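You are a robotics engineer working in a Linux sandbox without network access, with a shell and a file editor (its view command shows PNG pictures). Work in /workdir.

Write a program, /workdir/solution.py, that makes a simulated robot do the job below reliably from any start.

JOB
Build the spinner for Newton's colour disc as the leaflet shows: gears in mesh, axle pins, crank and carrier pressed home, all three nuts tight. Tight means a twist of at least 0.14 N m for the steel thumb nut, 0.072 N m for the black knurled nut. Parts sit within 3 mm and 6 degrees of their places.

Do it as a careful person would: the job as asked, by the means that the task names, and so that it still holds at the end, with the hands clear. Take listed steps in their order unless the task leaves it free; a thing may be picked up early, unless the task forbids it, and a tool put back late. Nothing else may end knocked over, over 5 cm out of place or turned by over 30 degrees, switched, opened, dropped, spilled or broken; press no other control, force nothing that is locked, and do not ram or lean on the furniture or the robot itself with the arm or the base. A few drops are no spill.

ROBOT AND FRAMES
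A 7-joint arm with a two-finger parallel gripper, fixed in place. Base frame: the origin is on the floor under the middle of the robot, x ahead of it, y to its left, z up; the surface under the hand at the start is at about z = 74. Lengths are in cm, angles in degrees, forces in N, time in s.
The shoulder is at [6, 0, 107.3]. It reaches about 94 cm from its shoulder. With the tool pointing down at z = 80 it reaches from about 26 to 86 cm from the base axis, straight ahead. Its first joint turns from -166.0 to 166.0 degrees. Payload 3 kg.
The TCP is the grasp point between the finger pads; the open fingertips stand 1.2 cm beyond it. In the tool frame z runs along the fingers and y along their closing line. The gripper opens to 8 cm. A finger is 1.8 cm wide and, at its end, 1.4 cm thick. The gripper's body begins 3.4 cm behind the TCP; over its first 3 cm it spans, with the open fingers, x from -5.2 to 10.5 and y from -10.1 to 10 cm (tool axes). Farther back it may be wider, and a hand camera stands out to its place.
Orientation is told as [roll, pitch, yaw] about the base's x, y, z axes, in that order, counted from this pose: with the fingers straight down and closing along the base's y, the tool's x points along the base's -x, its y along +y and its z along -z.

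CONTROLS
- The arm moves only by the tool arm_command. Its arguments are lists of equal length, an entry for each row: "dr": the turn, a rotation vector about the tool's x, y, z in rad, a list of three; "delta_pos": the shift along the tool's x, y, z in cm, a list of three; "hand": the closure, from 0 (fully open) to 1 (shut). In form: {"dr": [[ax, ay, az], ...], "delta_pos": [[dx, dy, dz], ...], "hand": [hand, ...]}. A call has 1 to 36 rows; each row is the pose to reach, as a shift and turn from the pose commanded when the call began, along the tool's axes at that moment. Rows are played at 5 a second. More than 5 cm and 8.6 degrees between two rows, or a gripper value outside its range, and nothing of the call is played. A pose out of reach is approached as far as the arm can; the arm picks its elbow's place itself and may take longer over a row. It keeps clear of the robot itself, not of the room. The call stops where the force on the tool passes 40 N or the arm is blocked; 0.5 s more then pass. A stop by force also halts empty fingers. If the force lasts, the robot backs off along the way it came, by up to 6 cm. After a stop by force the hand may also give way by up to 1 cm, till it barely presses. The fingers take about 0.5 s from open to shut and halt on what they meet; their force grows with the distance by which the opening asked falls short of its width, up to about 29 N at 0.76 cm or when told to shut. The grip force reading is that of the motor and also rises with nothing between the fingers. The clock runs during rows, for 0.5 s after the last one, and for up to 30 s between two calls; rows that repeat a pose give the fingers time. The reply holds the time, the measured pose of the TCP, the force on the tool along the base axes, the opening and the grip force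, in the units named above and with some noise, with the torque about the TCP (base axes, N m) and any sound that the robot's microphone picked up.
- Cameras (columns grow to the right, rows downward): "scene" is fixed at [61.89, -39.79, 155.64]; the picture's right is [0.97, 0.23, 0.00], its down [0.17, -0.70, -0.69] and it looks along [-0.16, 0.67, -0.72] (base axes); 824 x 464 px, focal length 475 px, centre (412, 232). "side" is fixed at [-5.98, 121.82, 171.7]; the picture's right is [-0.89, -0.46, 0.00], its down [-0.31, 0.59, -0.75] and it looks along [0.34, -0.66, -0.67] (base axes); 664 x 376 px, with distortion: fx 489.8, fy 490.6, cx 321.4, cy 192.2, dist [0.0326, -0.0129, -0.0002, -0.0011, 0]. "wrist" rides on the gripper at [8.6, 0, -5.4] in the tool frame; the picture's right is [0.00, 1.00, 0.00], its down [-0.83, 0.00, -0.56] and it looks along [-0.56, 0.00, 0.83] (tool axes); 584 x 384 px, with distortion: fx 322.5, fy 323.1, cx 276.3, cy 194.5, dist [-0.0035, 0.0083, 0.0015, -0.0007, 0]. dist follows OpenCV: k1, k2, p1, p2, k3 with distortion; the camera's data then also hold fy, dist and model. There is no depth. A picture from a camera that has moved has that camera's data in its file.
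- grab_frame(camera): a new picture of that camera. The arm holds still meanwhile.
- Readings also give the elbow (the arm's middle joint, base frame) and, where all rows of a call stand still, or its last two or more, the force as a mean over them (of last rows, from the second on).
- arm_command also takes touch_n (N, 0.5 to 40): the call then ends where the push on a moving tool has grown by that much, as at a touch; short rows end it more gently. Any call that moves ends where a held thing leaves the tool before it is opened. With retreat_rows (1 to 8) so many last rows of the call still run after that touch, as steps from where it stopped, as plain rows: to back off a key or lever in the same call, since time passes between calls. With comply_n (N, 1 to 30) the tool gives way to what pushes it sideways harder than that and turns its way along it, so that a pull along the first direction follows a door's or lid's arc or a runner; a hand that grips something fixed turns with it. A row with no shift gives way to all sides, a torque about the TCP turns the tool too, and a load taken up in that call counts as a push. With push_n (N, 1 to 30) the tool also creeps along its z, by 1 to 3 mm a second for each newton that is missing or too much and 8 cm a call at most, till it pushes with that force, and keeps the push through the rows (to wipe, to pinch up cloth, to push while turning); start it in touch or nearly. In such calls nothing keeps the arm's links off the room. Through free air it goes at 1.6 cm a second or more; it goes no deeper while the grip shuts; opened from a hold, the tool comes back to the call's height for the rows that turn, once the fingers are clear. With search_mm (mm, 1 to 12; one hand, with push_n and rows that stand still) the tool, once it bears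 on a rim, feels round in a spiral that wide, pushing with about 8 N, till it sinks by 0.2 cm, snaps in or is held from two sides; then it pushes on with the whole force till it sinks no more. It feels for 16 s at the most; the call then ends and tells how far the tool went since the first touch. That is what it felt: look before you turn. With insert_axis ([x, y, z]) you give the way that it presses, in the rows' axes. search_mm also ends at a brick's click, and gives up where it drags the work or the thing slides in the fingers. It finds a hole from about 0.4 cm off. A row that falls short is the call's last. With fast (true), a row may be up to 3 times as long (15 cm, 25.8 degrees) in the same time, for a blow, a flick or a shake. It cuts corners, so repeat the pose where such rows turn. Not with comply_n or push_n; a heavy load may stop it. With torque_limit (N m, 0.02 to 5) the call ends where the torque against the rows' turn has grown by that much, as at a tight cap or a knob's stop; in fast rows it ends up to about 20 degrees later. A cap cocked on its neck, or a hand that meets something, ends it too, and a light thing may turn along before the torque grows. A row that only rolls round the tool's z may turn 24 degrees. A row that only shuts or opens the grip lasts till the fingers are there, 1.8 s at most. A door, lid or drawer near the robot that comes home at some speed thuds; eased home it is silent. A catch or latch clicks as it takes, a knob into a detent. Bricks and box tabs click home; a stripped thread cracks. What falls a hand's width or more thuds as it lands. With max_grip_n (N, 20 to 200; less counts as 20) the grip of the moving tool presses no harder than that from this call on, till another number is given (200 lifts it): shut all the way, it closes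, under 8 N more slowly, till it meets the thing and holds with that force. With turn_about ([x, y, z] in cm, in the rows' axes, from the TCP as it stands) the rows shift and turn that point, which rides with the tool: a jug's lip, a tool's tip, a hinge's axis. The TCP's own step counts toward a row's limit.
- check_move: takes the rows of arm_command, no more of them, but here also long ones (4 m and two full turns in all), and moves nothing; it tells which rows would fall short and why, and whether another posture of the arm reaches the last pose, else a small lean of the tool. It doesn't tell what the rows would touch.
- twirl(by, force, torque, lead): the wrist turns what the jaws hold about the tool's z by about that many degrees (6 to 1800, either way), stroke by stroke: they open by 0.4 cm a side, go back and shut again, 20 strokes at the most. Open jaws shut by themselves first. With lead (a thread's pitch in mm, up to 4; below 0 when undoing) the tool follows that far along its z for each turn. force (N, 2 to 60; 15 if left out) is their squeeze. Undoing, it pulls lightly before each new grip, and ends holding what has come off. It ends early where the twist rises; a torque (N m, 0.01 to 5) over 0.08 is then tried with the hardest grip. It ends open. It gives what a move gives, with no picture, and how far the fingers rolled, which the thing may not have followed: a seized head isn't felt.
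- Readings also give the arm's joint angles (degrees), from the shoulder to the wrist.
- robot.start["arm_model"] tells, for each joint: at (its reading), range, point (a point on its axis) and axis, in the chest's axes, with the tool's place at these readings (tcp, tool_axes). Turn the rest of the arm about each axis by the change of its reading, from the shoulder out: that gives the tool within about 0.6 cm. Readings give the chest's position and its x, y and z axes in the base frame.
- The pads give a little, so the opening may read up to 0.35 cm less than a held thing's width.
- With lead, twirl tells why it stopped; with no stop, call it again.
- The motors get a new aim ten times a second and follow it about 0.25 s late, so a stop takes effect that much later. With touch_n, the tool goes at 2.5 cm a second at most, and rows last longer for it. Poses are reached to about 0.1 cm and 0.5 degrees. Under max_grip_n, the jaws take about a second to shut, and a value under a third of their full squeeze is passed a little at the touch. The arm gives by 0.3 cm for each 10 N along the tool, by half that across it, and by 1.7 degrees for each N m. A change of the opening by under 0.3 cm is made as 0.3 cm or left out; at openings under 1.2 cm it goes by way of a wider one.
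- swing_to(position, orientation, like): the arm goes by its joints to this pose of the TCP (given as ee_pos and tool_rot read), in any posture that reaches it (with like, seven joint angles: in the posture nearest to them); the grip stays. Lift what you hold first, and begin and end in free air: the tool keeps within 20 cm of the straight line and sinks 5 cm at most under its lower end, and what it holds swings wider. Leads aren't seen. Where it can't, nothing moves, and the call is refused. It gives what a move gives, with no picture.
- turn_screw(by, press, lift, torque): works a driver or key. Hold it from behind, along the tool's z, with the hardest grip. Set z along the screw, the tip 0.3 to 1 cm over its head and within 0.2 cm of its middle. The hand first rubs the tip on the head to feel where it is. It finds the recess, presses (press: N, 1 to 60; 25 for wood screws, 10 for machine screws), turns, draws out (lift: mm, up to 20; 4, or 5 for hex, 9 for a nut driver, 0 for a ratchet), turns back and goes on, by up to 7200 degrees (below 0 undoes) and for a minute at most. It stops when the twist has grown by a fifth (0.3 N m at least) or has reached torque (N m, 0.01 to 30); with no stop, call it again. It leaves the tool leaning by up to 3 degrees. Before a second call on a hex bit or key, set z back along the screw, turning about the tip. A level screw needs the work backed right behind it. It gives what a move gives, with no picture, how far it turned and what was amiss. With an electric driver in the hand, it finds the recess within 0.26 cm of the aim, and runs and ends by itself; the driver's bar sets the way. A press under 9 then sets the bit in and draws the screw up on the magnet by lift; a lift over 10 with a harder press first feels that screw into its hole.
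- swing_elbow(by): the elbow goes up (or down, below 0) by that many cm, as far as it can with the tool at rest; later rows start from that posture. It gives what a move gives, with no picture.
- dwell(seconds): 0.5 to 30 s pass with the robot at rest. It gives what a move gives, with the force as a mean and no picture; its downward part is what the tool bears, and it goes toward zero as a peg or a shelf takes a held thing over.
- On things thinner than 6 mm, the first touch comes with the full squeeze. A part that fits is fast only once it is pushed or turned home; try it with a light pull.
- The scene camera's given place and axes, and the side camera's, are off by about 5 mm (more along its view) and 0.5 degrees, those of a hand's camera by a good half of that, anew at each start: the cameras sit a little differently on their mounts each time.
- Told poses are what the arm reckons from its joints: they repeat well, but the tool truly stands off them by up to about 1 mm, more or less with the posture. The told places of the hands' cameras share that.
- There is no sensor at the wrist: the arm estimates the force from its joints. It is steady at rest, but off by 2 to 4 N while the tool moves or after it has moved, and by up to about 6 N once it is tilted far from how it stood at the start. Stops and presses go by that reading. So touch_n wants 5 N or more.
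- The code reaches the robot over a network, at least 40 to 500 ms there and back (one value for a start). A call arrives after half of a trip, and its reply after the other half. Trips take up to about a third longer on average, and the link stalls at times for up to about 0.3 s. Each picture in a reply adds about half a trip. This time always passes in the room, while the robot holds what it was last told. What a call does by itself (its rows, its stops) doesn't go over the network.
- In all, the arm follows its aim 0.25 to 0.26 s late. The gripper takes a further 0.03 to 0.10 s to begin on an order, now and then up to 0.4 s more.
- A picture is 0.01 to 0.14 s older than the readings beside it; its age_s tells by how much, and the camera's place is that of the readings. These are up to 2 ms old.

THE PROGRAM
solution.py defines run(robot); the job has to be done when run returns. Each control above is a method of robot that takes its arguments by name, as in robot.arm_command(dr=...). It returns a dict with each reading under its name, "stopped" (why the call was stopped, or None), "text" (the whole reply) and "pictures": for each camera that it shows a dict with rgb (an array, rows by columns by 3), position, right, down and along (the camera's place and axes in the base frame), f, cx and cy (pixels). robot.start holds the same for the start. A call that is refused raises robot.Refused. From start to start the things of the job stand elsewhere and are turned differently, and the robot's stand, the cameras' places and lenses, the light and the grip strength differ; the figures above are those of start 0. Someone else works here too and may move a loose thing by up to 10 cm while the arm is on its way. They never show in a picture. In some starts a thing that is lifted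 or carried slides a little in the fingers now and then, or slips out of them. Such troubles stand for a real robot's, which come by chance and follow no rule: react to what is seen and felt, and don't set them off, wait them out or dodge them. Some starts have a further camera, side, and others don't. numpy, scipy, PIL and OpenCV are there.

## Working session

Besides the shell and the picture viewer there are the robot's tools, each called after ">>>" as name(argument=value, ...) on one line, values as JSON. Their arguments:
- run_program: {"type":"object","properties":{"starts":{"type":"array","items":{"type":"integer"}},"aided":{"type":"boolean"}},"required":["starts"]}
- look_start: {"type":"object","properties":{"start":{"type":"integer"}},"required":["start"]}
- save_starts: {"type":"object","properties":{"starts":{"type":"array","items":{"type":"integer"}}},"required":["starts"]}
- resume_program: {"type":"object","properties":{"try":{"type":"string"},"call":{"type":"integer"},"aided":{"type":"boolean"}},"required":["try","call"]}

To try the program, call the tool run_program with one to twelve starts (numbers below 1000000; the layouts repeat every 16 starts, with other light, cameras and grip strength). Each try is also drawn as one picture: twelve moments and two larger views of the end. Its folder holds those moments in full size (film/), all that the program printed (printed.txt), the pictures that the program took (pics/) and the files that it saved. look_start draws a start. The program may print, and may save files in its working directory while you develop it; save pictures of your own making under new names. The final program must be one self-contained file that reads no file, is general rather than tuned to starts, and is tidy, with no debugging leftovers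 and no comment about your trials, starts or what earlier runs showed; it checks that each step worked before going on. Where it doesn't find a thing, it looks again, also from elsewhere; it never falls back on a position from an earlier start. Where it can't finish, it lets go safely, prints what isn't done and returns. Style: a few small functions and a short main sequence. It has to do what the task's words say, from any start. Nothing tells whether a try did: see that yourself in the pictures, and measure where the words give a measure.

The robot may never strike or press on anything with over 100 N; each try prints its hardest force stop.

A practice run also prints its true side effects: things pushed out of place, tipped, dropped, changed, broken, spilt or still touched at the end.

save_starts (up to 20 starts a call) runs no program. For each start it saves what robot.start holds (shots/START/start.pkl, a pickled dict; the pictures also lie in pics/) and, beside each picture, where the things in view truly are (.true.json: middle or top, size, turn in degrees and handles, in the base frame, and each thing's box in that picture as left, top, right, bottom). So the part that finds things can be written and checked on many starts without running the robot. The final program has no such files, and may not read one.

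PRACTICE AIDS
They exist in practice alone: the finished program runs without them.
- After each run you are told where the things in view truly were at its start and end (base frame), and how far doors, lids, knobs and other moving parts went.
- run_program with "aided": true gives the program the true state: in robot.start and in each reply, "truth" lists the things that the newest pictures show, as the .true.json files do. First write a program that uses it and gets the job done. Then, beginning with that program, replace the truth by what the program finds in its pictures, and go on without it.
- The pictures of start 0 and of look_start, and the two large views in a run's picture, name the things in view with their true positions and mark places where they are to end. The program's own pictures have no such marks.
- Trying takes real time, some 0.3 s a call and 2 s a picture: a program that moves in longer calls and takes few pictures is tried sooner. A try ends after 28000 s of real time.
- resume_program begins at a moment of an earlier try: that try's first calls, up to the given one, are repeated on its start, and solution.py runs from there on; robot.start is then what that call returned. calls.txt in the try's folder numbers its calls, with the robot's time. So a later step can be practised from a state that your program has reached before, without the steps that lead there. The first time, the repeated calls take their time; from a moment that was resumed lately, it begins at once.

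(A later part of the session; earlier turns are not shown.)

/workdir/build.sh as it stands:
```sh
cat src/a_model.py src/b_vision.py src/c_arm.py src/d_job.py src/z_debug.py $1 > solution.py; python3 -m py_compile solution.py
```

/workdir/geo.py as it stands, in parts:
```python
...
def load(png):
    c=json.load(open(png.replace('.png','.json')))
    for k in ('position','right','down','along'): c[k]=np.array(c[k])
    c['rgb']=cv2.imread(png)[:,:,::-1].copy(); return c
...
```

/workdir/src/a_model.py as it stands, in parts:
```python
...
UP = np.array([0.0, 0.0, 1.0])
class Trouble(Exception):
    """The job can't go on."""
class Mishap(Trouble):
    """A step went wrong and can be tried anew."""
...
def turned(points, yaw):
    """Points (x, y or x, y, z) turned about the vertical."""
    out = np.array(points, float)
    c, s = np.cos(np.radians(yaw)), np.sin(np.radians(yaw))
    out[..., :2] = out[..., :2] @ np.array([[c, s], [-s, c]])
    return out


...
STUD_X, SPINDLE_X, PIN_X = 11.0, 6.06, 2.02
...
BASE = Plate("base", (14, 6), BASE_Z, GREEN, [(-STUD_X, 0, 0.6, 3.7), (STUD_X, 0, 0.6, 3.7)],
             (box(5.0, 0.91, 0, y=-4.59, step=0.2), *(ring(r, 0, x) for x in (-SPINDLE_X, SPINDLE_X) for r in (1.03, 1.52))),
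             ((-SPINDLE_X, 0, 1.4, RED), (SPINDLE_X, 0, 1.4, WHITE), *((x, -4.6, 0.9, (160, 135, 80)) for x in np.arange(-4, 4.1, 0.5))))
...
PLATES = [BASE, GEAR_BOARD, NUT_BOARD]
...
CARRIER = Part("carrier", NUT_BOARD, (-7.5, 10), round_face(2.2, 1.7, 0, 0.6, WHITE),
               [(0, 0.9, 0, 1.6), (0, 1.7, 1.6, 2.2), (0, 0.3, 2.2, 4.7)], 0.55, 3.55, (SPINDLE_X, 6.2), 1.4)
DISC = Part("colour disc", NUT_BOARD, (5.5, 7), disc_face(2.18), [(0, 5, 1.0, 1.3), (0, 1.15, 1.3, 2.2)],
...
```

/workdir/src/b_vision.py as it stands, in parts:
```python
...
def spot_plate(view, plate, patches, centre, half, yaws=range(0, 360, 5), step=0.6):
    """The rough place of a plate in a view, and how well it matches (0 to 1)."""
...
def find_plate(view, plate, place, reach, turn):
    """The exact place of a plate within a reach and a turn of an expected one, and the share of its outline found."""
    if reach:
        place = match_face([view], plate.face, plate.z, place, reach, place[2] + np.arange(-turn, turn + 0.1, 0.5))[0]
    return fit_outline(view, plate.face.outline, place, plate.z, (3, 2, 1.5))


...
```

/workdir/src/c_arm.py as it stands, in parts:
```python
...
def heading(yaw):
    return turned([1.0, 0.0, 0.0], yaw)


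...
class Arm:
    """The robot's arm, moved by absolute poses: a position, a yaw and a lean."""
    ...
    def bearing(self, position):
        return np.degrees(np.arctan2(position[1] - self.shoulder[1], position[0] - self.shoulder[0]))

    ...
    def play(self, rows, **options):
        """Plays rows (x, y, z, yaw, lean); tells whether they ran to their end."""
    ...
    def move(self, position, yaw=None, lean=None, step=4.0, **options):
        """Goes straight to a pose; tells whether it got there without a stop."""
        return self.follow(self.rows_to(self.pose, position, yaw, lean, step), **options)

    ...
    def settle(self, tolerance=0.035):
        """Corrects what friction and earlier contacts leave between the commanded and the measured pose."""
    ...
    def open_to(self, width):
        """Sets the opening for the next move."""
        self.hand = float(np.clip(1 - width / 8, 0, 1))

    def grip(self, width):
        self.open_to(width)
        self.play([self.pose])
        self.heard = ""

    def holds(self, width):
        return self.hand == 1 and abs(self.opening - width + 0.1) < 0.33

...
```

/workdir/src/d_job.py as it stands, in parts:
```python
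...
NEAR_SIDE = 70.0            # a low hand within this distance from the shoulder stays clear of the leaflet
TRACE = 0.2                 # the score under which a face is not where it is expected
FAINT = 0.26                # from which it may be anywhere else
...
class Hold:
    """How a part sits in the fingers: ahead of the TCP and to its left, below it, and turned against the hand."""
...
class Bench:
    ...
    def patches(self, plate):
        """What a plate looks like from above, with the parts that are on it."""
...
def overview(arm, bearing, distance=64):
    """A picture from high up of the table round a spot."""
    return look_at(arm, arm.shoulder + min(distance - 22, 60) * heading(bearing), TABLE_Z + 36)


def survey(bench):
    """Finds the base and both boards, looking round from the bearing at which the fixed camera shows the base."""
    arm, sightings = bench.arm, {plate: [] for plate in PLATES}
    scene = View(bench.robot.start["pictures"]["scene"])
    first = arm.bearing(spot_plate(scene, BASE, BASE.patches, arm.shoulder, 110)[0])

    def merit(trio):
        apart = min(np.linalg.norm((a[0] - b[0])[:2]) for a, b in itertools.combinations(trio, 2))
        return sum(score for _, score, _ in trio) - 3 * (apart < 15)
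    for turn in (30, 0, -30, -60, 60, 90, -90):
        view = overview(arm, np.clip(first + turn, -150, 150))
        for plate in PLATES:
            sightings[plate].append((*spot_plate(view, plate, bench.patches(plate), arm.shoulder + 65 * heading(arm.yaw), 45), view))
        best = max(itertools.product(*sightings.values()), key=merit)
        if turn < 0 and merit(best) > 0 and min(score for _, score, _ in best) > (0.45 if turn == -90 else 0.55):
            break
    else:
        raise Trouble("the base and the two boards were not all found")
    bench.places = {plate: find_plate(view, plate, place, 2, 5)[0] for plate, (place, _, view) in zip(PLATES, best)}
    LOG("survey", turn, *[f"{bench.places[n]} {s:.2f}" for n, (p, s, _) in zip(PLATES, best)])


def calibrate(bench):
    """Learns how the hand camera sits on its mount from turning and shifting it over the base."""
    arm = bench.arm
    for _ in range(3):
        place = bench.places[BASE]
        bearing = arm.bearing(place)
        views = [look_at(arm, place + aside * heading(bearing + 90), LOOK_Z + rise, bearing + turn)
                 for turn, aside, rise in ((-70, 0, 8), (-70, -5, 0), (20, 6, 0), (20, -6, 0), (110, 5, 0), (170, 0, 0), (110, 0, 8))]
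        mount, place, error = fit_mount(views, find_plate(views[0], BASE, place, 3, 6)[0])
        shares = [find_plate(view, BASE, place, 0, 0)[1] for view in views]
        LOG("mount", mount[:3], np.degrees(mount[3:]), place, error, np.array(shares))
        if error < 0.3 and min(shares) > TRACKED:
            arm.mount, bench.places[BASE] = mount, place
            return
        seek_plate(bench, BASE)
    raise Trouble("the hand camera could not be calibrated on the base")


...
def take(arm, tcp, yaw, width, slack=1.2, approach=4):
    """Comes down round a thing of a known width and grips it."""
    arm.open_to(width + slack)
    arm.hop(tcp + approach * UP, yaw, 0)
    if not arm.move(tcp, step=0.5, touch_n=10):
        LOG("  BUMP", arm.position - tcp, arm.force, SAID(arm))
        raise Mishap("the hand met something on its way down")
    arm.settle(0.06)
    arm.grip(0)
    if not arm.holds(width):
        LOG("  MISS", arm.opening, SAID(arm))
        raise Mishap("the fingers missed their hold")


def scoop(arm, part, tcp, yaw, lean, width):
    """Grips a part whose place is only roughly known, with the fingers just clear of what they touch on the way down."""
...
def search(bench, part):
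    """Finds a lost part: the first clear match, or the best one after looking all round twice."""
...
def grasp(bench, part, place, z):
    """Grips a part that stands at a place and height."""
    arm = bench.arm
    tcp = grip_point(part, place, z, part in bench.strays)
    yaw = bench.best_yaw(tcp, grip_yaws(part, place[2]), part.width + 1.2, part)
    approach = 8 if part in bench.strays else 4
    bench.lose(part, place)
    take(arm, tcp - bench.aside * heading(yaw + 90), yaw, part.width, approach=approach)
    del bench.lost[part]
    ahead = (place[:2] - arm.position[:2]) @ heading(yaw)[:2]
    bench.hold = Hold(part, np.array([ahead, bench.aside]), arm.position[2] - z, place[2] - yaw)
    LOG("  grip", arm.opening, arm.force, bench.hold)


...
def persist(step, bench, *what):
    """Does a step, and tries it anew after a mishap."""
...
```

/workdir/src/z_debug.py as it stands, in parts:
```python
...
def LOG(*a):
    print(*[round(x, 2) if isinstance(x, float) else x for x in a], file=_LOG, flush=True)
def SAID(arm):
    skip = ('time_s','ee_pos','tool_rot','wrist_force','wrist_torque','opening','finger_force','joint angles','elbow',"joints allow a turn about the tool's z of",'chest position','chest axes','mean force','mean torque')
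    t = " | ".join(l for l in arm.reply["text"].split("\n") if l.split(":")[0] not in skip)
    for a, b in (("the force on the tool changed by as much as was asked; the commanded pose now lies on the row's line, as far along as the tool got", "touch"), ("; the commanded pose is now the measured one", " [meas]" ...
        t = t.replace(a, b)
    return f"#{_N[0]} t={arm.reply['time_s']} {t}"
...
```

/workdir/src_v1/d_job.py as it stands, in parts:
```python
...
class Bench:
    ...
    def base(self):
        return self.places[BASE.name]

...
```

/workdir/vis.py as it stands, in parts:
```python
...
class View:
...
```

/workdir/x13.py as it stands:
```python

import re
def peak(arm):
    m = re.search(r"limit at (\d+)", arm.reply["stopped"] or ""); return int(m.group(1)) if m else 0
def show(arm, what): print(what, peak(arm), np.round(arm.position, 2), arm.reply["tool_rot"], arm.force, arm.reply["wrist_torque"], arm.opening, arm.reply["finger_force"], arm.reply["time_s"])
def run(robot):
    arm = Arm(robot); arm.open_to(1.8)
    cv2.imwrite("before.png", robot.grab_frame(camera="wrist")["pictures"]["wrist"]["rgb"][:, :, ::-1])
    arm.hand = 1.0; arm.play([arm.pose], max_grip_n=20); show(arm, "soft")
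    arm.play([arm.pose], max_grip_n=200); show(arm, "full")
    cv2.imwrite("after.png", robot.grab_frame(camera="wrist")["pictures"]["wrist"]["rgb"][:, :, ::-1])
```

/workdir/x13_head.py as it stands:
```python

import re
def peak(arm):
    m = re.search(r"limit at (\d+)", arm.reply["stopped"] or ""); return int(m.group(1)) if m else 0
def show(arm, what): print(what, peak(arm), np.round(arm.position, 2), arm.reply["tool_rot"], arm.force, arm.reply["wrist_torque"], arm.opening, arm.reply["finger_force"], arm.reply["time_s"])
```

View /workdir/v/s.png

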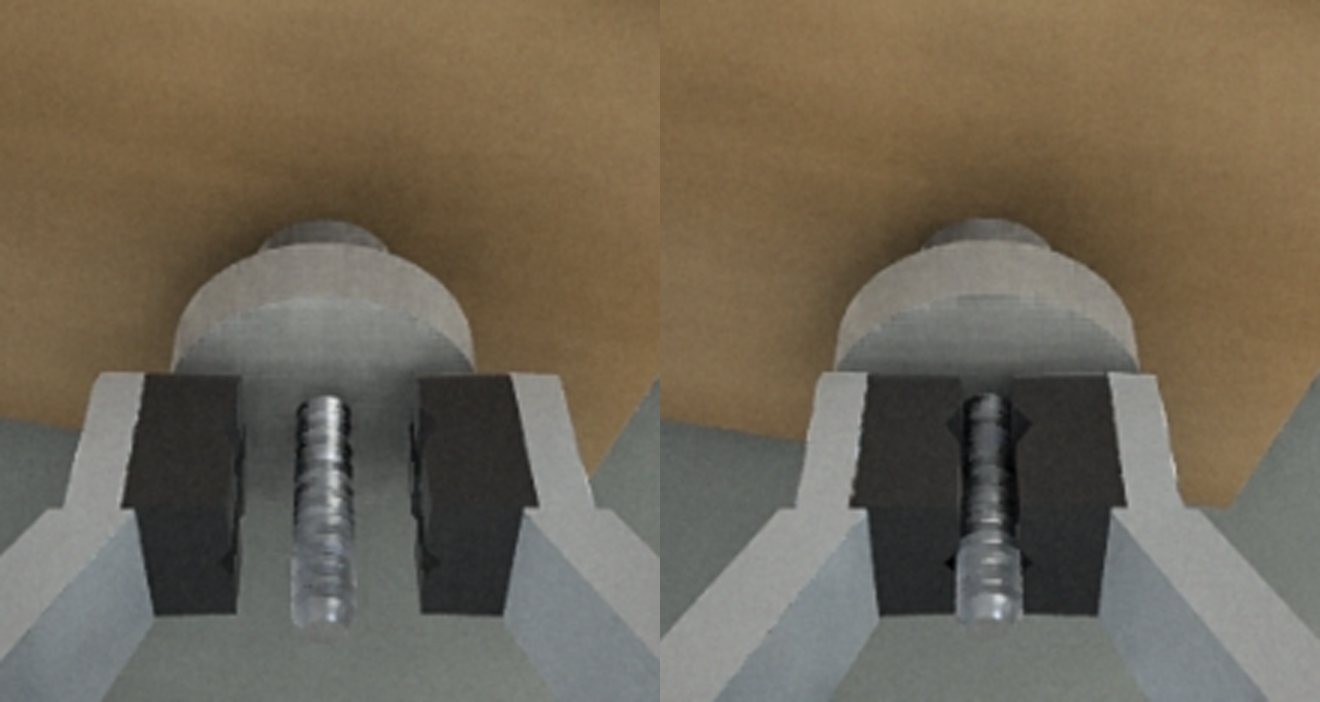

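```bash
cd /workdir && cat x13_head.py > x13.py; cat >> x13.py <<'E'
def run(robot):
    arm = Arm(robot); yaw = arm.yaw; p0 = arm.aim.copy()
    arm.hand = 1.0; arm.play([arm.pose], max_grip_n=20)
    for limit in (200, 20, 60):
        out, ts, fs = [], [], []
        for k, d in enumerate(np.arange(0.05, 0.35, 0.005)):
            arm.open_to(1.8); arm.play([arm.pose], max_grip_n=limit)
            arm.move(p0 + turned([0, d / 2 * (-1) ** k, 0], yaw), yaw); t = arm.reply["time_s"]
            arm.hand = 1.0; arm.play([arm.pose], max_grip_n=limit)
            ts.append(arm.reply["time_s"] - t); fs.append(arm.reply["finger_force"])
            if peak(arm): out.append((round(float(d), 3), peak(arm)))
        print(limit, out, "time", np.median(ts).round(2), "force", np.percentile(fs, [0, 50, 100]), arm.opening)
E
sh build.sh x13.py
```

```text
(no output)
```

>>> resume_program(try="032_start145", call=384)

```text
start 145: the program ran to its end; ended at 1493 s after 541 calls; force stops 2, the hardest at 40 N; side effects: sp flange is still touched; picture: runs/043_start145/film.png
truly, at the start (base frame, cm): spinner base middle [56.6, 41.0, 78.6], turned -121.0 degrees; pillar middle [67.8, 24.1, 78.5], turned -123.0 degrees; flanged bush middle [77.8, 17.5, 76.9], turned -123.0 degrees; pillar middle [72.8, 20.8, 78.5], turned -123.0 degrees; flanged bush middle [82.9, 14.2, 76.9], turned -123.0 degrees; orange spacer middle [26.1, 54.4, 76.7], turned -131.0 degrees; crank spindle middle [22.8, 67.3, 79.1], turned -41.0 degrees; disc spindle middle [31.0, 50.1, 79.1], turned -41.0 degrees; blue double gear middle [35.5, 56.1, 77.9], turned -41.0 degrees; yellow double gear middle [29.8, 62.5, 77.9], turned -41.0 degrees; bridge bar middle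 [36.8, 70.3, 77.5], turned -41.0 degrees; colour disc middle [86.0, 25.3, 77.8], turned -123.0 degrees; axle pin middle [17.1, 62.4, 78.0], turned -131.0 degrees; steel thumb nut middle [64.2, 18.7, 76.9], turned -123.0 degrees; axle pin middle [21.6, 58.4, 78.0], turned -131.0 degrees; steel thumb nut middle [69.3, 15.4, 76.9], turned -123.0 degrees
truly, at the end (base frame, cm): spinner base middle [56.5, 41.1, 78.6], turned -121.0 degrees; pillar middle [50.9, 31.6, 79.0], turned -106.0 degrees; flanged bush middle [53.4, 35.9, 82.0], turned -121.0 degrees; pillar middle [62.2, 50.5, 79.0], turned -106.0 degrees; crank spindle middle [59.6, 46.3, 79.7], turned -106.0 degrees; disc spindle middle [53.4, 35.9, 79.6], turned -88.0 degrees; blue double gear middle [55.5, 39.3, 78.8], turned -85.0 degrees; yellow double gear middle [57.5, 42.8, 79.8], turned -96.0 degrees; bridge bar middle [56.6, 41.1, 81.6], turned -121.0 degrees; colour disc middle [86.2, 25.7, 77.8], turned -113.0 degrees; steel thumb nut middle [50.8, 31.6, 82.6], turned -132.0 degrees; steel thumb nut middle [62.2, 50.5, 82.6], turned -135.0 degrees; red crank middle [60.6, 47.8, 85.2], turned -121.0 degrees; disc carrier middle [76.9, 35.3, 78.5], turned -124.0 degrees; black knurled nut middle [76.9, 11.0, 76.9], turned -122.0 degrees; disc board middle [77.7, 22.9, 76.0], turned -33.0 degrees
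200 [(0.3, 40)] time 1.0 force [32.2 32.9 33.6] 0.53
20 [] time 1.8 force [19.2 19.9 33.3] 0.53
60 [(0.155, 40)] time 1.0 force [32.4 33.  33.7] 0.53
```

```bash
cd /workdir && cat x13_head.py > x13.py; cat >> x13.py <<'E'
def run(robot):
    arm = Arm(robot); yaw = arm.yaw; p0 = arm.aim.copy(); arm.open_to(1.8)
    arm.move(p0 + 0.2 * UP); show(arm, "raised"); arm.grip(0); show(arm, "plain")
    rng = np.random.default_rng(1); out = {}
    for k in range(60):
        limit, dz = ((200, -0.05), (200, 0.2), (20, -0.05))[k % 3]
        d = turned([rng.uniform(-0.1, 0.1), rng.uniform(0.03, 0.12) * (-1) ** k, dz], yaw)
        arm.open_to(1.8); arm.play([arm.pose], max_grip_n=200)
        arm.move(p0 + d + 2.5 * UP, yaw); robot.dwell(seconds=5)
        arm.move(p0 + d, step=0.5); fz = arm.force[2]
        arm.hand = 1.0; arm.play([arm.pose], max_grip_n=limit); f = peak(arm)
        if limit == 20: arm.play([arm.pose], max_grip_n=200)
        out.setdefault((limit, dz), []).append(f"{f}/{fz:.0f}/{arm.reply['finger_force']:.0f}")
    for k, v in out.items(): print(k, *v)
E
sh build.sh x13.py
```

```text
(no output)
```

>>> resume_program(try="032_start145", call=384)

```text
start 145: the program ran to its end; ended at 1589 s after 322 calls; force stops 1, the hardest at 40 N; side effects: sp flange is still touched; picture: runs/044_start145/film.png
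truly, at the start (base frame, cm): spinner base middle [56.6, 41.0, 78.6], turned -121.0 degrees; pillar middle [67.8, 24.1, 78.5], turned -123.0 degrees; flanged bush middle [77.8, 17.5, 76.9], turned -123.0 degrees; pillar middle [72.8, 20.8, 78.5], turned -123.0 degrees; flanged bush middle [82.9, 14.2, 76.9], turned -123.0 degrees; orange spacer middle [26.1, 54.4, 76.7], turned -131.0 degrees; crank spindle middle [22.8, 67.3, 79.1], turned -41.0 degrees; disc spindle middle [31.0, 50.1, 79.1], turned -41.0 degrees; blue double gear middle [35.5, 56.1, 77.9], turned -41.0 degrees; yellow double gear middle [29.8, 62.5, 77.9], turned -41.0 degrees; bridge bar middle [36.8, 70.3, 77.5], turned -41.0 degrees; colour disc middle [86.0, 25.3, 77.8], turned -123.0 degrees; axle pin middle [17.1, 62.4, 78.0], turned -131.0 degrees; steel thumb nut middle [64.2, 18.7, 76.9], turned -123.0 degrees; axle pin middle [21.6, 58.4, 78.0], turned -131.0 degrees; steel thumb nut middle [69.3, 15.4, 76.9], turned -123.0 degrees
truly, at the end (base frame, cm): spinner base middle [56.5, 41.1, 78.6], turned -121.0 degrees; pillar middle [50.9, 31.6, 79.0], turned -106.0 degrees; flanged bush middle [53.4, 35.9, 82.0], turned -121.0 degrees; pillar middle [62.2, 50.5, 79.0], turned -106.0 degrees; crank spindle middle [59.6, 46.3, 79.7], turned -106.0 degrees; disc spindle middle [53.4, 35.9, 79.6], turned -88.0 degrees; blue double gear middle [55.5, 39.3, 78.8], turned -85.0 degrees; yellow double gear middle [57.5, 42.8, 79.8], turned -96.0 degrees; bridge bar middle [56.6, 41.1, 81.6], turned -121.0 degrees; colour disc middle [86.2, 25.8, 77.8], turned -124.0 degrees; steel thumb nut middle [50.8, 31.6, 82.6], turned -132.0 degrees; steel thumb nut middle [62.2, 50.5, 82.6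], turned -135.0 degrees; red crank middle [60.6, 47.8, 85.2], turned -121.0 degrees; disc carrier middle [77.0, 35.5, 78.5], turned -124.0 degrees; black knurled nut middle [76.9, 11.0, 76.9], turned -124.0 degrees; disc board middle [77.7, 23.1, 76.0], turned -34.0 degrees
raised 0 [76.74 35.17 79.7 ] [0.0, -0.1, 71.6] [0.2 1.3 2.4] [-0.22, 0.01, 0.09] 1.8 0.3 932.8
plain 0 [76.81 35.14 79.69] [0.3, 0.2, 71.6] [2.2 0.8 3.4] [-0.18, -0.03, 0.12] 0.53 33.5 933.8
(200, -0.05) 0/6/33 0/6/32 0/7/32 0/6/33 0/5/33 0/8/33 0/7/33 0/4/33 0/1/33 0/2/34 0/2/33 0/0/33 0/1/33 0/2/33 0/1/33 0/2/33 0/2/33 0/1/33 0/-2/33 0/2/33
(200, 0.2) 0/3/33 0/3/32 0/3/33 0/3/33 0/5/33 0/4/33 40/4/3 0/2/32 0/1/33 0/2/33 0/2/33 0/1/33 0/1/33 0/2/33 0/2/33 0/1/33 0/1/33 0/1/33 0/2/33 0/1/33
(20, -0.05) 0/5/33 0/5/20 0/5/32 0/6/33 0/7/33 0/7/33 0/1/33 0/2/33 0/1/33 0/1/21 0/1/21 0/1/33 0/2/33 0/1/33 0/2/33 0/2/33 0/1/33 0/2/33 0/1/33 0/2/33
```

```bash
cd /workdir && cp -r src src_v10 && python3 - <<'E'
def sub(p,old,new):
    s=open(p).read(); assert s.count(old)==1,(old,s.count(old)); open(p,'w').write(s.replace(old,new))
sub('src/c_arm.py','''    def grip(self, width):
        self.open_to(width)
        self.play([self.pose])
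''','''    def grip(self, width):
        """Moves the fingers; they shut slowly, so as not to strike what they meet, and only then squeeze in full."""
        self.open_to(width)
        for limit in [200] if width else [20, 200]:
            self.play([self.pose], max_grip_n=limit)
''')
sub('src/a_model.py','0.55, 3.55, (SPINDLE_X, 6.2), 1.4)','0.55, 3.65, (SPINDLE_X, 6.2), 1.4)')
s=open('src/d_job.py').read()
a=s.index('def survey(bench):'); b=s.index('def calibrate(bench):')
s=s[:a]+'''def sight(bench, plate, view):
    """The best place for a plate in an overview, and the sum of how well its colours and its outline match there."""
    rough, score = spot_plate(view, plate, bench.patches(plate), bench.arm.shoulder + 65 * heading(bench.arm.yaw), 45)
    place, share = find_plate(view, plate, rough, 2, 5)
    return place, score + min(share, score)


def survey(bench):
    """Finds the base and both boards, looking round from the bearing at which the fixed camera shows the base."""
    arm, sightings = bench.arm, {plate: [] for plate in PLATES}
    scene = View(bench.robot.start["pictures"]["scene"])
    first = arm.bearing(spot_plate(scene, BASE, BASE.patches, arm.shoulder, 110)[0])

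    def merit(trio):
        apart = min(np.linalg.norm((a[0] - b[0])[:2]) for a, b in itertools.combinations(trio, 2))
        return sum(score for _, score in trio) - 6 * (apart < 15)
    for count, turn in enumerate((30, 0, -30, -45, -15, 15, 45, 70, -70, -95, 95), 1):
        view = overview(arm, np.clip(first + turn, -SWEEP, SWEEP))
        for plate in PLATES:
            sightings[plate].append(sight(bench, plate, view))
        best = max(itertools.product(*sightings.values()), key=merit)
        LOG("survey", turn, *[f"{p} {s:.2f}" for p, s in best])
        if count > 2 and merit(best) > 0 and min(score for _, score in best) > (1.0 if count < 7 else 0.85):
            bench.places = {plate: place for plate, (place, _) in zip(PLATES, best)}
            return
    raise Trouble("the base and the two boards were not all found")


'''+s[b:]
open('src/d_job.py','w').write(s)
sub('src/d_job.py','''TRACE = 0.2 ''','''SWEEP = 105.0               # and within this bearing it stays clear of the robot's body
TRACE = 0.2 ''')
sub('src/d_job.py','''        survey(bench)
        calibrate(bench)
        persist(take_stock, bench)
''','''        for step in (survey, calibrate, take_stock):
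            persist(step, bench)
''')
sub('src/d_job.py','''    """Comes down round a thing of a known width and grips it."""''','''    """Comes down round a thing of a known width and grips it; gives where the TCP was as the fingers shut."""''')
sub('src/d_job.py','''    arm.settle(0.06)
    arm.grip(0)
    if not arm.holds(width):
        LOG("  MISS", arm.opening, SAID(arm))
        raise Mishap("the fingers missed their hold")
''','''    arm.settle(0.06)
    reached = arm.position
    arm.grip(0)
    if not arm.holds(width):
        LOG("  MISS", arm.opening, SAID(arm))
        raise Mishap("the fingers missed their hold")
    return reached
''')
sub('src/d_job.py','''    take(arm, tcp - bench.aside * heading(yaw + 90), yaw, part.width, approach=approach)
    del bench.lost[part]
    ahead = (place[:2] - arm.position[:2]) @ heading(yaw)[:2]
    bench.hold = Hold(part, np.array([ahead, bench.aside]), arm.position[2] - z, place[2] - yaw)
    LOG("  grip", arm.opening, arm.force, bench.hold)''','''    tcp = take(arm, tcp - bench.aside * heading(yaw + 90), yaw, part.width, approach=approach)
    del bench.lost[part]
    ahead = (place[:2] - tcp[:2]) @ heading(yaw)[:2]
    bench.hold = Hold(part, np.array([ahead, bench.aside]), tcp[2] - z, place[2] - yaw)
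    LOG("  grip", arm.opening, arm.force, bench.hold, arm.reply.get("finger_force"), arm.position - tcp)''')
sub('src/z_debug.py',"'chest position','chest axes','mean force'","'chest position','chest axes','stops so far','mean force'")
open('src/z_debug.py','a').write('''_read = Arm.read
def read(self, reply):
    _read(self, reply)
    if "limit at" in (reply["stopped"] or "") or "blocked" in (reply["stopped"] or ""):
        import inspect as _i
        LOG("  FORCESTOP", [f.function for f in _i.stack(0)[2:8]], self.position, SAID(self))
Arm.read = read
''')
E
cat > t38.py <<'E'
import pickle,numpy as np,itertools,collections
r=pickle.load(open('/workdir/t37.pkl','rb')); by=collections.defaultdict(lambda:[[],[],[]])
for x in r: by[x[1]][x[3]].append((x[10],x[4]+min(x[5],x[4]),x[7]))
def merit(t): return sum(x[1] for x in t)-6*(min(np.linalg.norm((a[0]-b[0])[:2]) for a,b in itertools.combinations(t,2))<15)
low=[];wrong=[]
for d,s in by.items():
    ts=list(itertools.product(*[v[:3] for v in s])); b=max(ts,key=merit)
    if not all(x[2] for x in b): print('WRONG',d)
    low.append(min(x[1] for x in b)); wrong.append(max([min(x[1] for x in t) for t in ts if merit(t)>0 and not all(x[2] for x in t)],default=0))
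print(len(low),np.sort(low)[:8].round(2),np.sort(wrong)[::-1][:8].round(2))
E
python3 t38.py; grep -h "in hand" -B3 runs/0[23]*/log.txt >/dev/null; python3 - <<'E'
import re,glob,collections,numpy as np
R=collections.defaultdict(list)
for f in sorted(glob.glob('/workdir/runs/02[05]*/log.txt')+glob.glob('/workdir/runs/030*/log.txt')):
    for l in open(f):
        m=re.match(r'== (.*) #',l)
        if m: part=m.group(1)
        m=re.search(r'in hand .* rise (\S+) turn \S+ score (\S+)',l)
        if m: R[part].append((float(m.group(1)),float(m.group(2))))
for p,v in R.items(): print(p,len(v),np.percentile(np.array(v)[:,0],[0,10,50,90,100]).round(2),np.percentile(np.array(v)[:,1],[0,50]).round(2))
E
cat x13_head.py > x13.py; cat >> x13.py <<'E'
def run(robot):
    arm = Arm(robot); yaw = arm.yaw; p0 = arm.aim + 0.1 * UP; out = []
    for k in range(30):
        arm.grip(0); a = arm.reply["finger_force"]; f = peak(arm)
        arm.move(p0 + 0.5 * UP, step=0.6); b = arm.reply["finger_force"]; arm.move(p0); arm.grip(1.8)
        out.append(f"{f}/{a:.0f}/{b:.0f}")
    print(*out)
E
sh build.sh x13.py
```

```text
71 [1.07 1.11 1.12 1.12 1.12 1.13 1.13 1.14] [1.06 1.02 0.95 0.95 0.95 0.94 0.93 0.93]
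only drop pillar 1 [0.01 0.01 0.01 0.01 0.01] [0.56 0.56]
only drop bush 2 [0.   0.   0.01 0.02 0.02] [0.69 0.74]
only drop crank 2 [-0.45 -0.38 -0.09  0.2   0.27] [0.19 0.4 ]
axle pin 61 [-0.14 -0.1   0.    0.07  0.11] [0.21 0.38]
disc spindle 30 [-0.11 -0.08 -0.04  0.03  0.05] [0.23 0.33]
spacer 30 [-0.13 -0.06  0.01  0.05  0.06] [0.54 0.66]
blue gear 29 [-0.28 -0.14  0.    0.07  0.11] [0.22 0.35]
yellow gear 28 [-0.6  -0.26 -0.05  0.04  0.09] [0.21 0.42]
crank spindle 28 [-0.14 -0.07  0.01  0.07  0.13] [0.36 0.5 ]
pillar 56 [-0.17 -0.06 -0.02  0.02  0.12] [0.35 0.58]
bridge 31 [-0.2  -0.1  -0.04  0.04  0.07] [0.41 0.5 ]
bush 52 [-0.41 -0.09 -0.04  0.    0.15] [0.23 0.74]
thumb nut 49 [-0.32 -0.07 -0.01  0.03  0.07] [0.29 0.46]
crank 21 [-0.19 -0.12  0.    0.06  0.15] [0.31 0.74]
carrier 20 [-0.65 -0.51 -0.22 -0.07  0.01] [0.23 0.3 ]
colour disc 20 [-0.11 -0.06  0.01  0.09  0.11] [0.79 0.83]
black nut 29 [-0.47 -0.11  0.01  0.07  0.18] [0.36 0.56]
only drop crank spindle 1 [0.08 0.08 0.08 0.08 0.08] [0.53 0.53]
only drop carrier 1 [-0.22 -0.22 -0.22 -0.22 -0.22] [0.29 0.29]
only drop black nut 1 [0.02 0.02 0.02 0.02 0.02] [0.55 0.55]
only drop bridge 1 [-0.17 -0.17 -0.17 -0.17 -0.17] [0.5 0.5]
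```

>>> resume_program(try="032_start145", call=384)

```text
start 145: the program ran to its end; ended at 1094 s after 150 calls; force stops 0; side effects: sp flange is still touched; picture: runs/045_start145/film.png
truly, at the start (base frame, cm): spinner base middle [56.6, 41.0, 78.6], turned -121.0 degrees; pillar middle [67.8, 24.1, 78.5], turned -123.0 degrees; flanged bush middle [77.8, 17.5, 76.9], turned -123.0 degrees; pillar middle [72.8, 20.8, 78.5], turned -123.0 degrees; flanged bush middle [82.9, 14.2, 76.9], turned -123.0 degrees; orange spacer middle [26.1, 54.4, 76.7], turned -131.0 degrees; crank spindle middle [22.8, 67.3, 79.1], turned -41.0 degrees; disc spindle middle [31.0, 50.1, 79.1], turned -41.0 degrees; blue double gear middle [35.5, 56.1, 77.9], turned -41.0 degrees; yellow double gear middle [29.8, 62.5, 77.9], turned -41.0 degrees; bridge bar middle [36.8, 70.3, 77.5], turned -41.0 degrees; colour disc middle [86.0, 25.3, 77.8], turned -123.0 degrees; axle pin middle [17.1, 62.4, 78.0], turned -131.0 degrees; steel thumb nut middle [64.2, 18.7, 76.9], turned -123.0 degrees; axle pin middle [21.6, 58.4, 78.0], turned -131.0 degrees; steel thumb nut middle [69.3, 15.4, 76.9], turned -123.0 degrees
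truly, at the end (base frame, cm): spinner base middle [56.5, 41.1, 78.6], turned -121.0 degrees; pillar middle [50.9, 31.6, 79.0], turned -106.0 degrees; flanged bush middle [53.4, 35.9, 82.0], turned -121.0 degrees; pillar middle [62.2, 50.5, 79.0], turned -106.0 degrees; crank spindle middle [59.6, 46.3, 79.7], turned -106.0 degrees; disc spindle middle [53.4, 35.9, 79.6], turned -88.0 degrees; blue double gear middle [55.5, 39.3, 78.8], turned -85.0 degrees; yellow double gear middle [57.5, 42.8, 79.8], turned -96.0 degrees; bridge bar middle [56.6, 41.1, 81.6], turned -121.0 degrees; colour disc middle [85.9, 25.4, 77.8], turned -123.0 degrees; steel thumb nut middle [50.8, 31.6, 82.6], turned -132.0 degrees; steel thumb nut middle [62.2, 50.5, 82.6], turned -135.0 degrees; red crank middle [60.6, 47.8, 85.2], turned -121.0 degrees; disc carrier middle [76.6, 35.0, 78.5], turned -123.0 degrees; black knurled nut middle [76.8, 10.5, 76.9], turned -123.0 degrees; disc board middle [77.5, 22.6, 76.0], turned -33.0 degrees
0/33/33 0/33/33 0/33/33 0/33/33 0/33/33 0/33/33 0/33/33 0/33/33 0/33/33 0/33/33 0/33/33 0/33/33 0/33/33 0/34/33 0/33/33 0/33/33 0/33/33 0/33/33 0/33/33 0/33/33 0/33/33 0/33/33 0/33/33 0/33/33 0/33/33 0/33/33 0/33/33 0/22/21 0/33/33 0/33/33
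```

```bash
cd /workdir; ls; ls runs | tail -20; wc -l src/*.py; cat src/c_arm.py
```

```text
__pycache__
build.sh
cal1.py
cases.py
dv.py
e7.py
e8.py
e9.py
ed.py
exams.pkl
exams.py
final.py
geo.py
lay.py
layouts.pkl
lg.sh
lg2.sh
lib0.py
m2.py
m3.py
m4.py
meas.py
mkset.py
mock.py
mont.py
p4.npy
pics
replay.py
rs.py
runs
set.pkl
shots
solution.py
solution_027.py
solution_032.py
src
src_v1
src_v10
src_v10pre
src_v2
src_v3
src_v4
src_v4pre
src_v5
src_v6
src_v7
src_v8
src_v9
st.py
start0
t1.py
t10.py
t11.py
t12.py
t13.py
t14.py
t15.py
t16.py
t17.py
t18.py
t2.py
t20.py
t21.py
t22.py
t23.py
t24.py
t25.py
t26.py
t27.pkl
t27.py
t28.py
t29.py
t3.py
t30.py
t31.py
t32.py
t33.py
t34.py
t35.py
t36.py
t37.pkl
t37.py
t38.py
t4.py
t5.py
t6.py
t7.py
t8.py
t9.py
v
vis.py
x1.py
x10.py
x11.py
x12.py
x13.py
x13_head.py
x2.py
x3.py
x4.py
x5.py
x6.py
x7.py
x7_head.py
x7_plan.py
x8.py
x9.py
032_start151
032_start152
032_start153
032_start154
032_start155
032_start156
032_start157
032_start159
034_start145
035_start145
036_start145
037_start145
038_start145
039_start145
040_start145
041_start145
042_start145
043_start145
044_start145
045_start145
  314 src/a_model.py
  242 src/b_vision.py
  231 src/c_arm.py
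 1073 src/d_job.py
   73 src/z_debug.py
 1933 total


# ---------------------------------------------------------------- moving

FINGERS_DOWN = np.diag([-1.0, 1.0, -1.0])
STIFFNESS = 25.0            # N for each cm that the arm gives upward
GIVE = 0.015                # and cm for each N that it gives sideways
REACH = 79.0                # from the shoulder, level, with the fingers down
WRIST = 22.0                # behind the TCP
WRIST_TURNS = (-100, 188)   # the hand's yaw against its bearing from the shoulder
LOOK_Z = TABLE_Z + 15.5     # the empty hand clears everything here
CARRY_Z = TABLE_Z + 20.0    # and here a held part does


def tool_axes(yaw, lean=0.0):
    """The tool's axes; with a lean above 0 the fingers point towards the camera's side."""
    return Rotation.from_euler("xyz", [0, lean, yaw], degrees=True).as_matrix() @ FINGERS_DOWN


def heading(yaw):
    return turned([1.0, 0.0, 0.0], yaw)


def hand_boxes(opening):
    """One half of the hand as boxes in its own axes: finger, body, the block behind it, camera, bracket and wrist."""
    gap = opening / 2
    return np.array([[(-0.9, gap, -0.7), (0.9, gap + 1.4, FINGERTIP)], [(-1.1, gap, -3.5), (1.1, gap + 2.4, -0.7)],
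                     [(-2.1, 0, -6), (2.1, 10.2, -3.4)], [(-3, 0, -12), (3, 10.4, -6)], [(-5.2, 0, -8.2), (0, 1.7, -4.7)],
                     [(7.2, 0, -8.5), (10.9, 1.5, -4.8)], [(0, 0, -10), (8, 0.7, -6.5)], [(-5, 0, -25), (5, 5, -12)]])


def clearance(points, tcp, axes, opening):
    """The least distance from points to the hand; below 0 if some are inside it."""
    boxes, local = hand_boxes(opening), (points - tcp) @ axes
    local[:, 1] = abs(local[:, 1])
    beyond = np.maximum(boxes[:, None, 0] - local, local - boxes[:, None, 1])
    return (np.linalg.norm(np.maximum(beyond, 0), axis=2) + np.minimum(beyond.max(2), 0)).min()


class Arm:
    """The robot's arm, moved by absolute poses: a position, a yaw and a lean."""

    def __init__(self, robot):
        self.robot = robot
        self.shoulder = np.add(robot.start["chest position"], robot.start["arm_model"]["point"][0])
        self.hand = 0.0
        self.mount = np.zeros(6)
        self.heard = ""     # since the last grip
        self.read(robot.start)
        self.aim_here()

    def read(self, reply):
        self.reply = reply
        self.position = np.array(reply["ee_pos"], float)
        self.axes = Rotation.from_euler("xyz", reply["tool_rot"], degrees=True).as_matrix() @ FINGERS_DOWN
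        self.force = np.array(reply["wrist_force"], float)
        self.opening = reply["opening"]
        self.heard += "".join(row for row in reply["text"].splitlines() if row.startswith("heard"))

    def aim_here(self):
        """Takes the measured pose as the commanded one."""
        self.aim, self.aim_axes = self.position.copy(), self.axes.copy()
        _, lean, yaw = self.reply["tool_rot"]
        self.yaw, self.lean = self.unwound(yaw, self.position), lean if abs(lean) > 3 else 0.0

    def distance(self, position):
        return np.hypot(position[0] - self.shoulder[0], position[1] - self.shoulder[1])

    def bearing(self, position):
        return np.degrees(np.arctan2(position[1] - self.shoulder[1], position[0] - self.shoulder[0]))

    def unwound(self, yaw, position):
        """The same yaw, counted so that the wrist gets there without passing its stop."""
        middle = self.bearing(position) + np.mean(WRIST_TURNS)
        return middle + wrap(yaw - middle)

    def turns_to(self, yaw, position):
        return WRIST_TURNS[0] <= self.unwound(yaw, position) - self.bearing(position) <= WRIST_TURNS[1]

    def within(self, place, reach):
        """The spot (x, y) nearest to a place that is within a reach of the shoulder."""
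        return self.shoulder[:2] + np.clip(self.distance(place), 36, reach) * heading(self.bearing(place))[:2]

    def spans(self, position, yaw, lean):
        return self.distance(position - WRIST * tool_axes(yaw, lean)[:, 2]) < REACH + 1.2

    def reaches(self, poses):
        """Whether the joints allow these poses, one after another, and the ways into them."""
        if not any(lean for *_, lean in poses):
            return True
        rows = [self.pose]
        for position, yaw, lean in poses:
            rows += self.rows_to(rows[-1], position + 6 * UP - 5 * tool_axes(yaw, lean)[:, 2], yaw, lean)[::-4][::-1]
            rows += self.rows_to(rows[-1], position)[-1:]
        return "every row is in reach" in self.robot.check_move(**self.command(rows[1:]))["text"]

    def command(self, rows):
        """The arguments for a call that plays these rows; the turns are counted on past half a turn."""
        turns = [np.zeros(3)]
        for row in rows:
            turn = Rotation.from_matrix(self.aim_axes.T @ tool_axes(*row[3:])).as_rotvec()
            turns.append(turn * (1 - 2 * np.pi / np.linalg.norm(turn)) if np.linalg.norm(turn - turns[-1]) > np.pi else turn)
        return {"dr": np.array(turns[1:]).tolist(), "hand": [self.hand] * len(rows),
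                "delta_pos": [((row[:3] - self.aim) @ self.aim_axes).tolist() for row in rows]}

    def call(self, control, **arguments):
        try:
            self.read(control(**arguments))
        except self.robot.Refused as refusal:
            raise Mishap(f"a move was refused: {refusal}") from None

    def play(self, rows, **options):
        """Plays rows (x, y, z, yaw, lean); tells whether they ran to their end."""
        self.call(self.robot.arm_command, **self.command(rows), **options)
        stopped, end = self.reply["stopped"], rows[-1]
        if stopped and ("row's line" not in stopped or end[3] != self.yaw):
            self.aim_here()
            return False
        way = end[:3] - self.aim
        self.aim = self.aim + way * (((self.position - self.aim) @ way) / max(way @ way, 1e-9) if stopped else 1)
        self.aim_axes, (self.yaw, self.lean) = tool_axes(*end[3:]), end[3:]
        if "push_n" in options:
            self.aim[2] = self.position[2] - self.force[2] / STIFFNESS
        return not stopped

    def rows_to(self, start, position, yaw=None, lean=None, step=4.0):
        """Rows on the straight way from one pose to another, so many cm apart."""
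        end = np.r_[position, start[3] if yaw is None else self.unwound(yaw, position), start[4] if lean is None else lean]
        count = int(max(np.linalg.norm(end[:3] - start[:3]) / step, np.linalg.norm(end[3:] - start[3:]) / 7.5)) + 1
        return [start + (end - start) * k / count for k in range(1, count + 1)]

    @property
    def pose(self):
        return np.r_[self.aim, self.yaw, self.lean]

    def follow(self, rows, **options):
        """Plays any number of rows, in calls that turn by less than half a turn."""
        while rows:
            count = len(list(itertools.takewhile(lambda row: abs(row[3] - self.yaw) < 170, rows[:36])))
            if not self.play(rows[:count], **options):
                return False
            rows = rows[count:]
        return True

    def move(self, position, yaw=None, lean=None, step=4.0, **options):
        """Goes straight to a pose; tells whether it got there without a stop."""
        return self.follow(self.rows_to(self.pose, position, yaw, lean, step), **options)

    def travel(self, rows):
        """Follows rows through free air."""
        if not self.spans(rows[-1][:3], *rows[-1][3:]):
            raise Mishap("the place is out of reach")
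        if not self.follow(rows):
            raise Mishap("the arm was stopped on its way: " + self.reply["stopped"])
        self.settle(0.25)

    def hop(self, position, yaw=None, lean=None):
        """Goes to a pose, crossing at the greater of the two heights unless both are clear of everything."""
        height = min(max(self.aim[2], position[2]), CARRY_Z)
        rows = self.rows_to(self.pose, np.r_[self.aim[:2], max(self.aim[2], height)], step=3)
        rows += self.rows_to(rows[-1], np.r_[position[:2], max(position[2], height)], yaw, lean)
        self.travel(rows + self.rows_to(rows[-1], position, step=3))

    def settle(self, tolerance=0.035):
        """Corrects what friction and earlier contacts leave between the commanded and the measured pose."""
        wanted, axes = self.pose, tool_axes(self.yaw, self.lean)
        for _ in range(4):
            miss = (wanted[:3] - self.position) * [1, 1, 0.5]
            if np.linalg.norm(miss) < tolerance and Rotation.from_matrix(axes @ self.axes.T).magnitude() < 0.004 + tolerance / 30:
                break
            self.aim, self.aim_axes = self.position.copy(), self.axes.copy()
            turn = Rotation.from_matrix(axes @ self.axes.T).magnitude()
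            if np.linalg.norm(wanted[:3] - self.aim) > 4 or turn > 0.13:
                self.unwind()
                raise Mishap("the arm did not reach its pose")
            self.play([wanted])

    def unwind(self):
        """Gets the joints away from their ends: lifts the hand high and swings the arm into a posture like its first one."""
        self.aim_here()
        high = np.r_[self.within(self.aim, REACH - 3), TABLE_Z + 30]
        self.move(np.r_[self.aim[:2], high[2]], step=2)
        self.aim_here()
        if self.position[2] > CARRY_Z:
            bearing, first = self.bearing(high), self.robot.start["joint angles"]
            self.call(self.robot.swing_to, position=high.tolist(), orientation=[0, 0, bearing], like=[bearing, *first[1:6], 0])
            self.aim_here()

    def push(self, force, rows, **options):
        """Presses straight down with a force through some rows."""
        return self.follow(rows, push_n=force, insert_axis=(-UP @ self.aim_axes).tolist(), **options)

    def roll(self, angle, step=22, **options):
        """Rolls the upright hand on the spot; tells whether it got round without a stop."""
        calls = int(abs(angle) / 160) + 1
        count = int(abs(angle) / calls / step) + 1
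        turns = np.outer(np.arange(1, count + 1), [0, 0, 0, angle / calls / count, 0])
        return all(self.play(self.pose + turns, **options) for _ in range(calls))

    def twirl(self, **options):
        """Lets the wrist screw on what the fingers hold; gives why it stopped."""
        self.call(self.robot.twirl, **options)
        self.aim_here()
        self.open_to(self.opening)
        return self.reply["stopped"] or ""

    def ease(self):
        """Takes the push off what the hand bears on."""
        if self.force[2] > 5:
            self.move(self.aim + UP * self.force[2] / STIFFNESS, step=0.5)
            self.aim[2] = self.position[2]

    def open_to(self, width):
        """Sets the opening for the next move."""
        self.hand = float(np.clip(1 - width / 8, 0, 1))

    def grip(self, width):
        """Moves the fingers; they shut slowly, so as not to strike what they meet, and only then squeeze in full."""
        self.open_to(width)
        for limit in [200] if width else [20, 200]:
            self.play([self.pose], max_grip_n=limit)
        self.heard = ""

    def holds(self, width):
        return self.hand == 1 and abs(self.opening - width + 0.1) < 0.33

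    def look(self):
        """A picture of the hand camera, without what the fingers hide."""
        view = View(self.robot.grab_frame(camera="wrist")["pictures"]["wrist"], self.mount)
        corners = [np.array(list(itertools.product(*finger.T))) for finger in hand_boxes(self.opening)[:2]]
        return view.behind([self.position + (points * [1, side, 1]) @ self.axes.T for points in corners for side in (-1, 1)])
```

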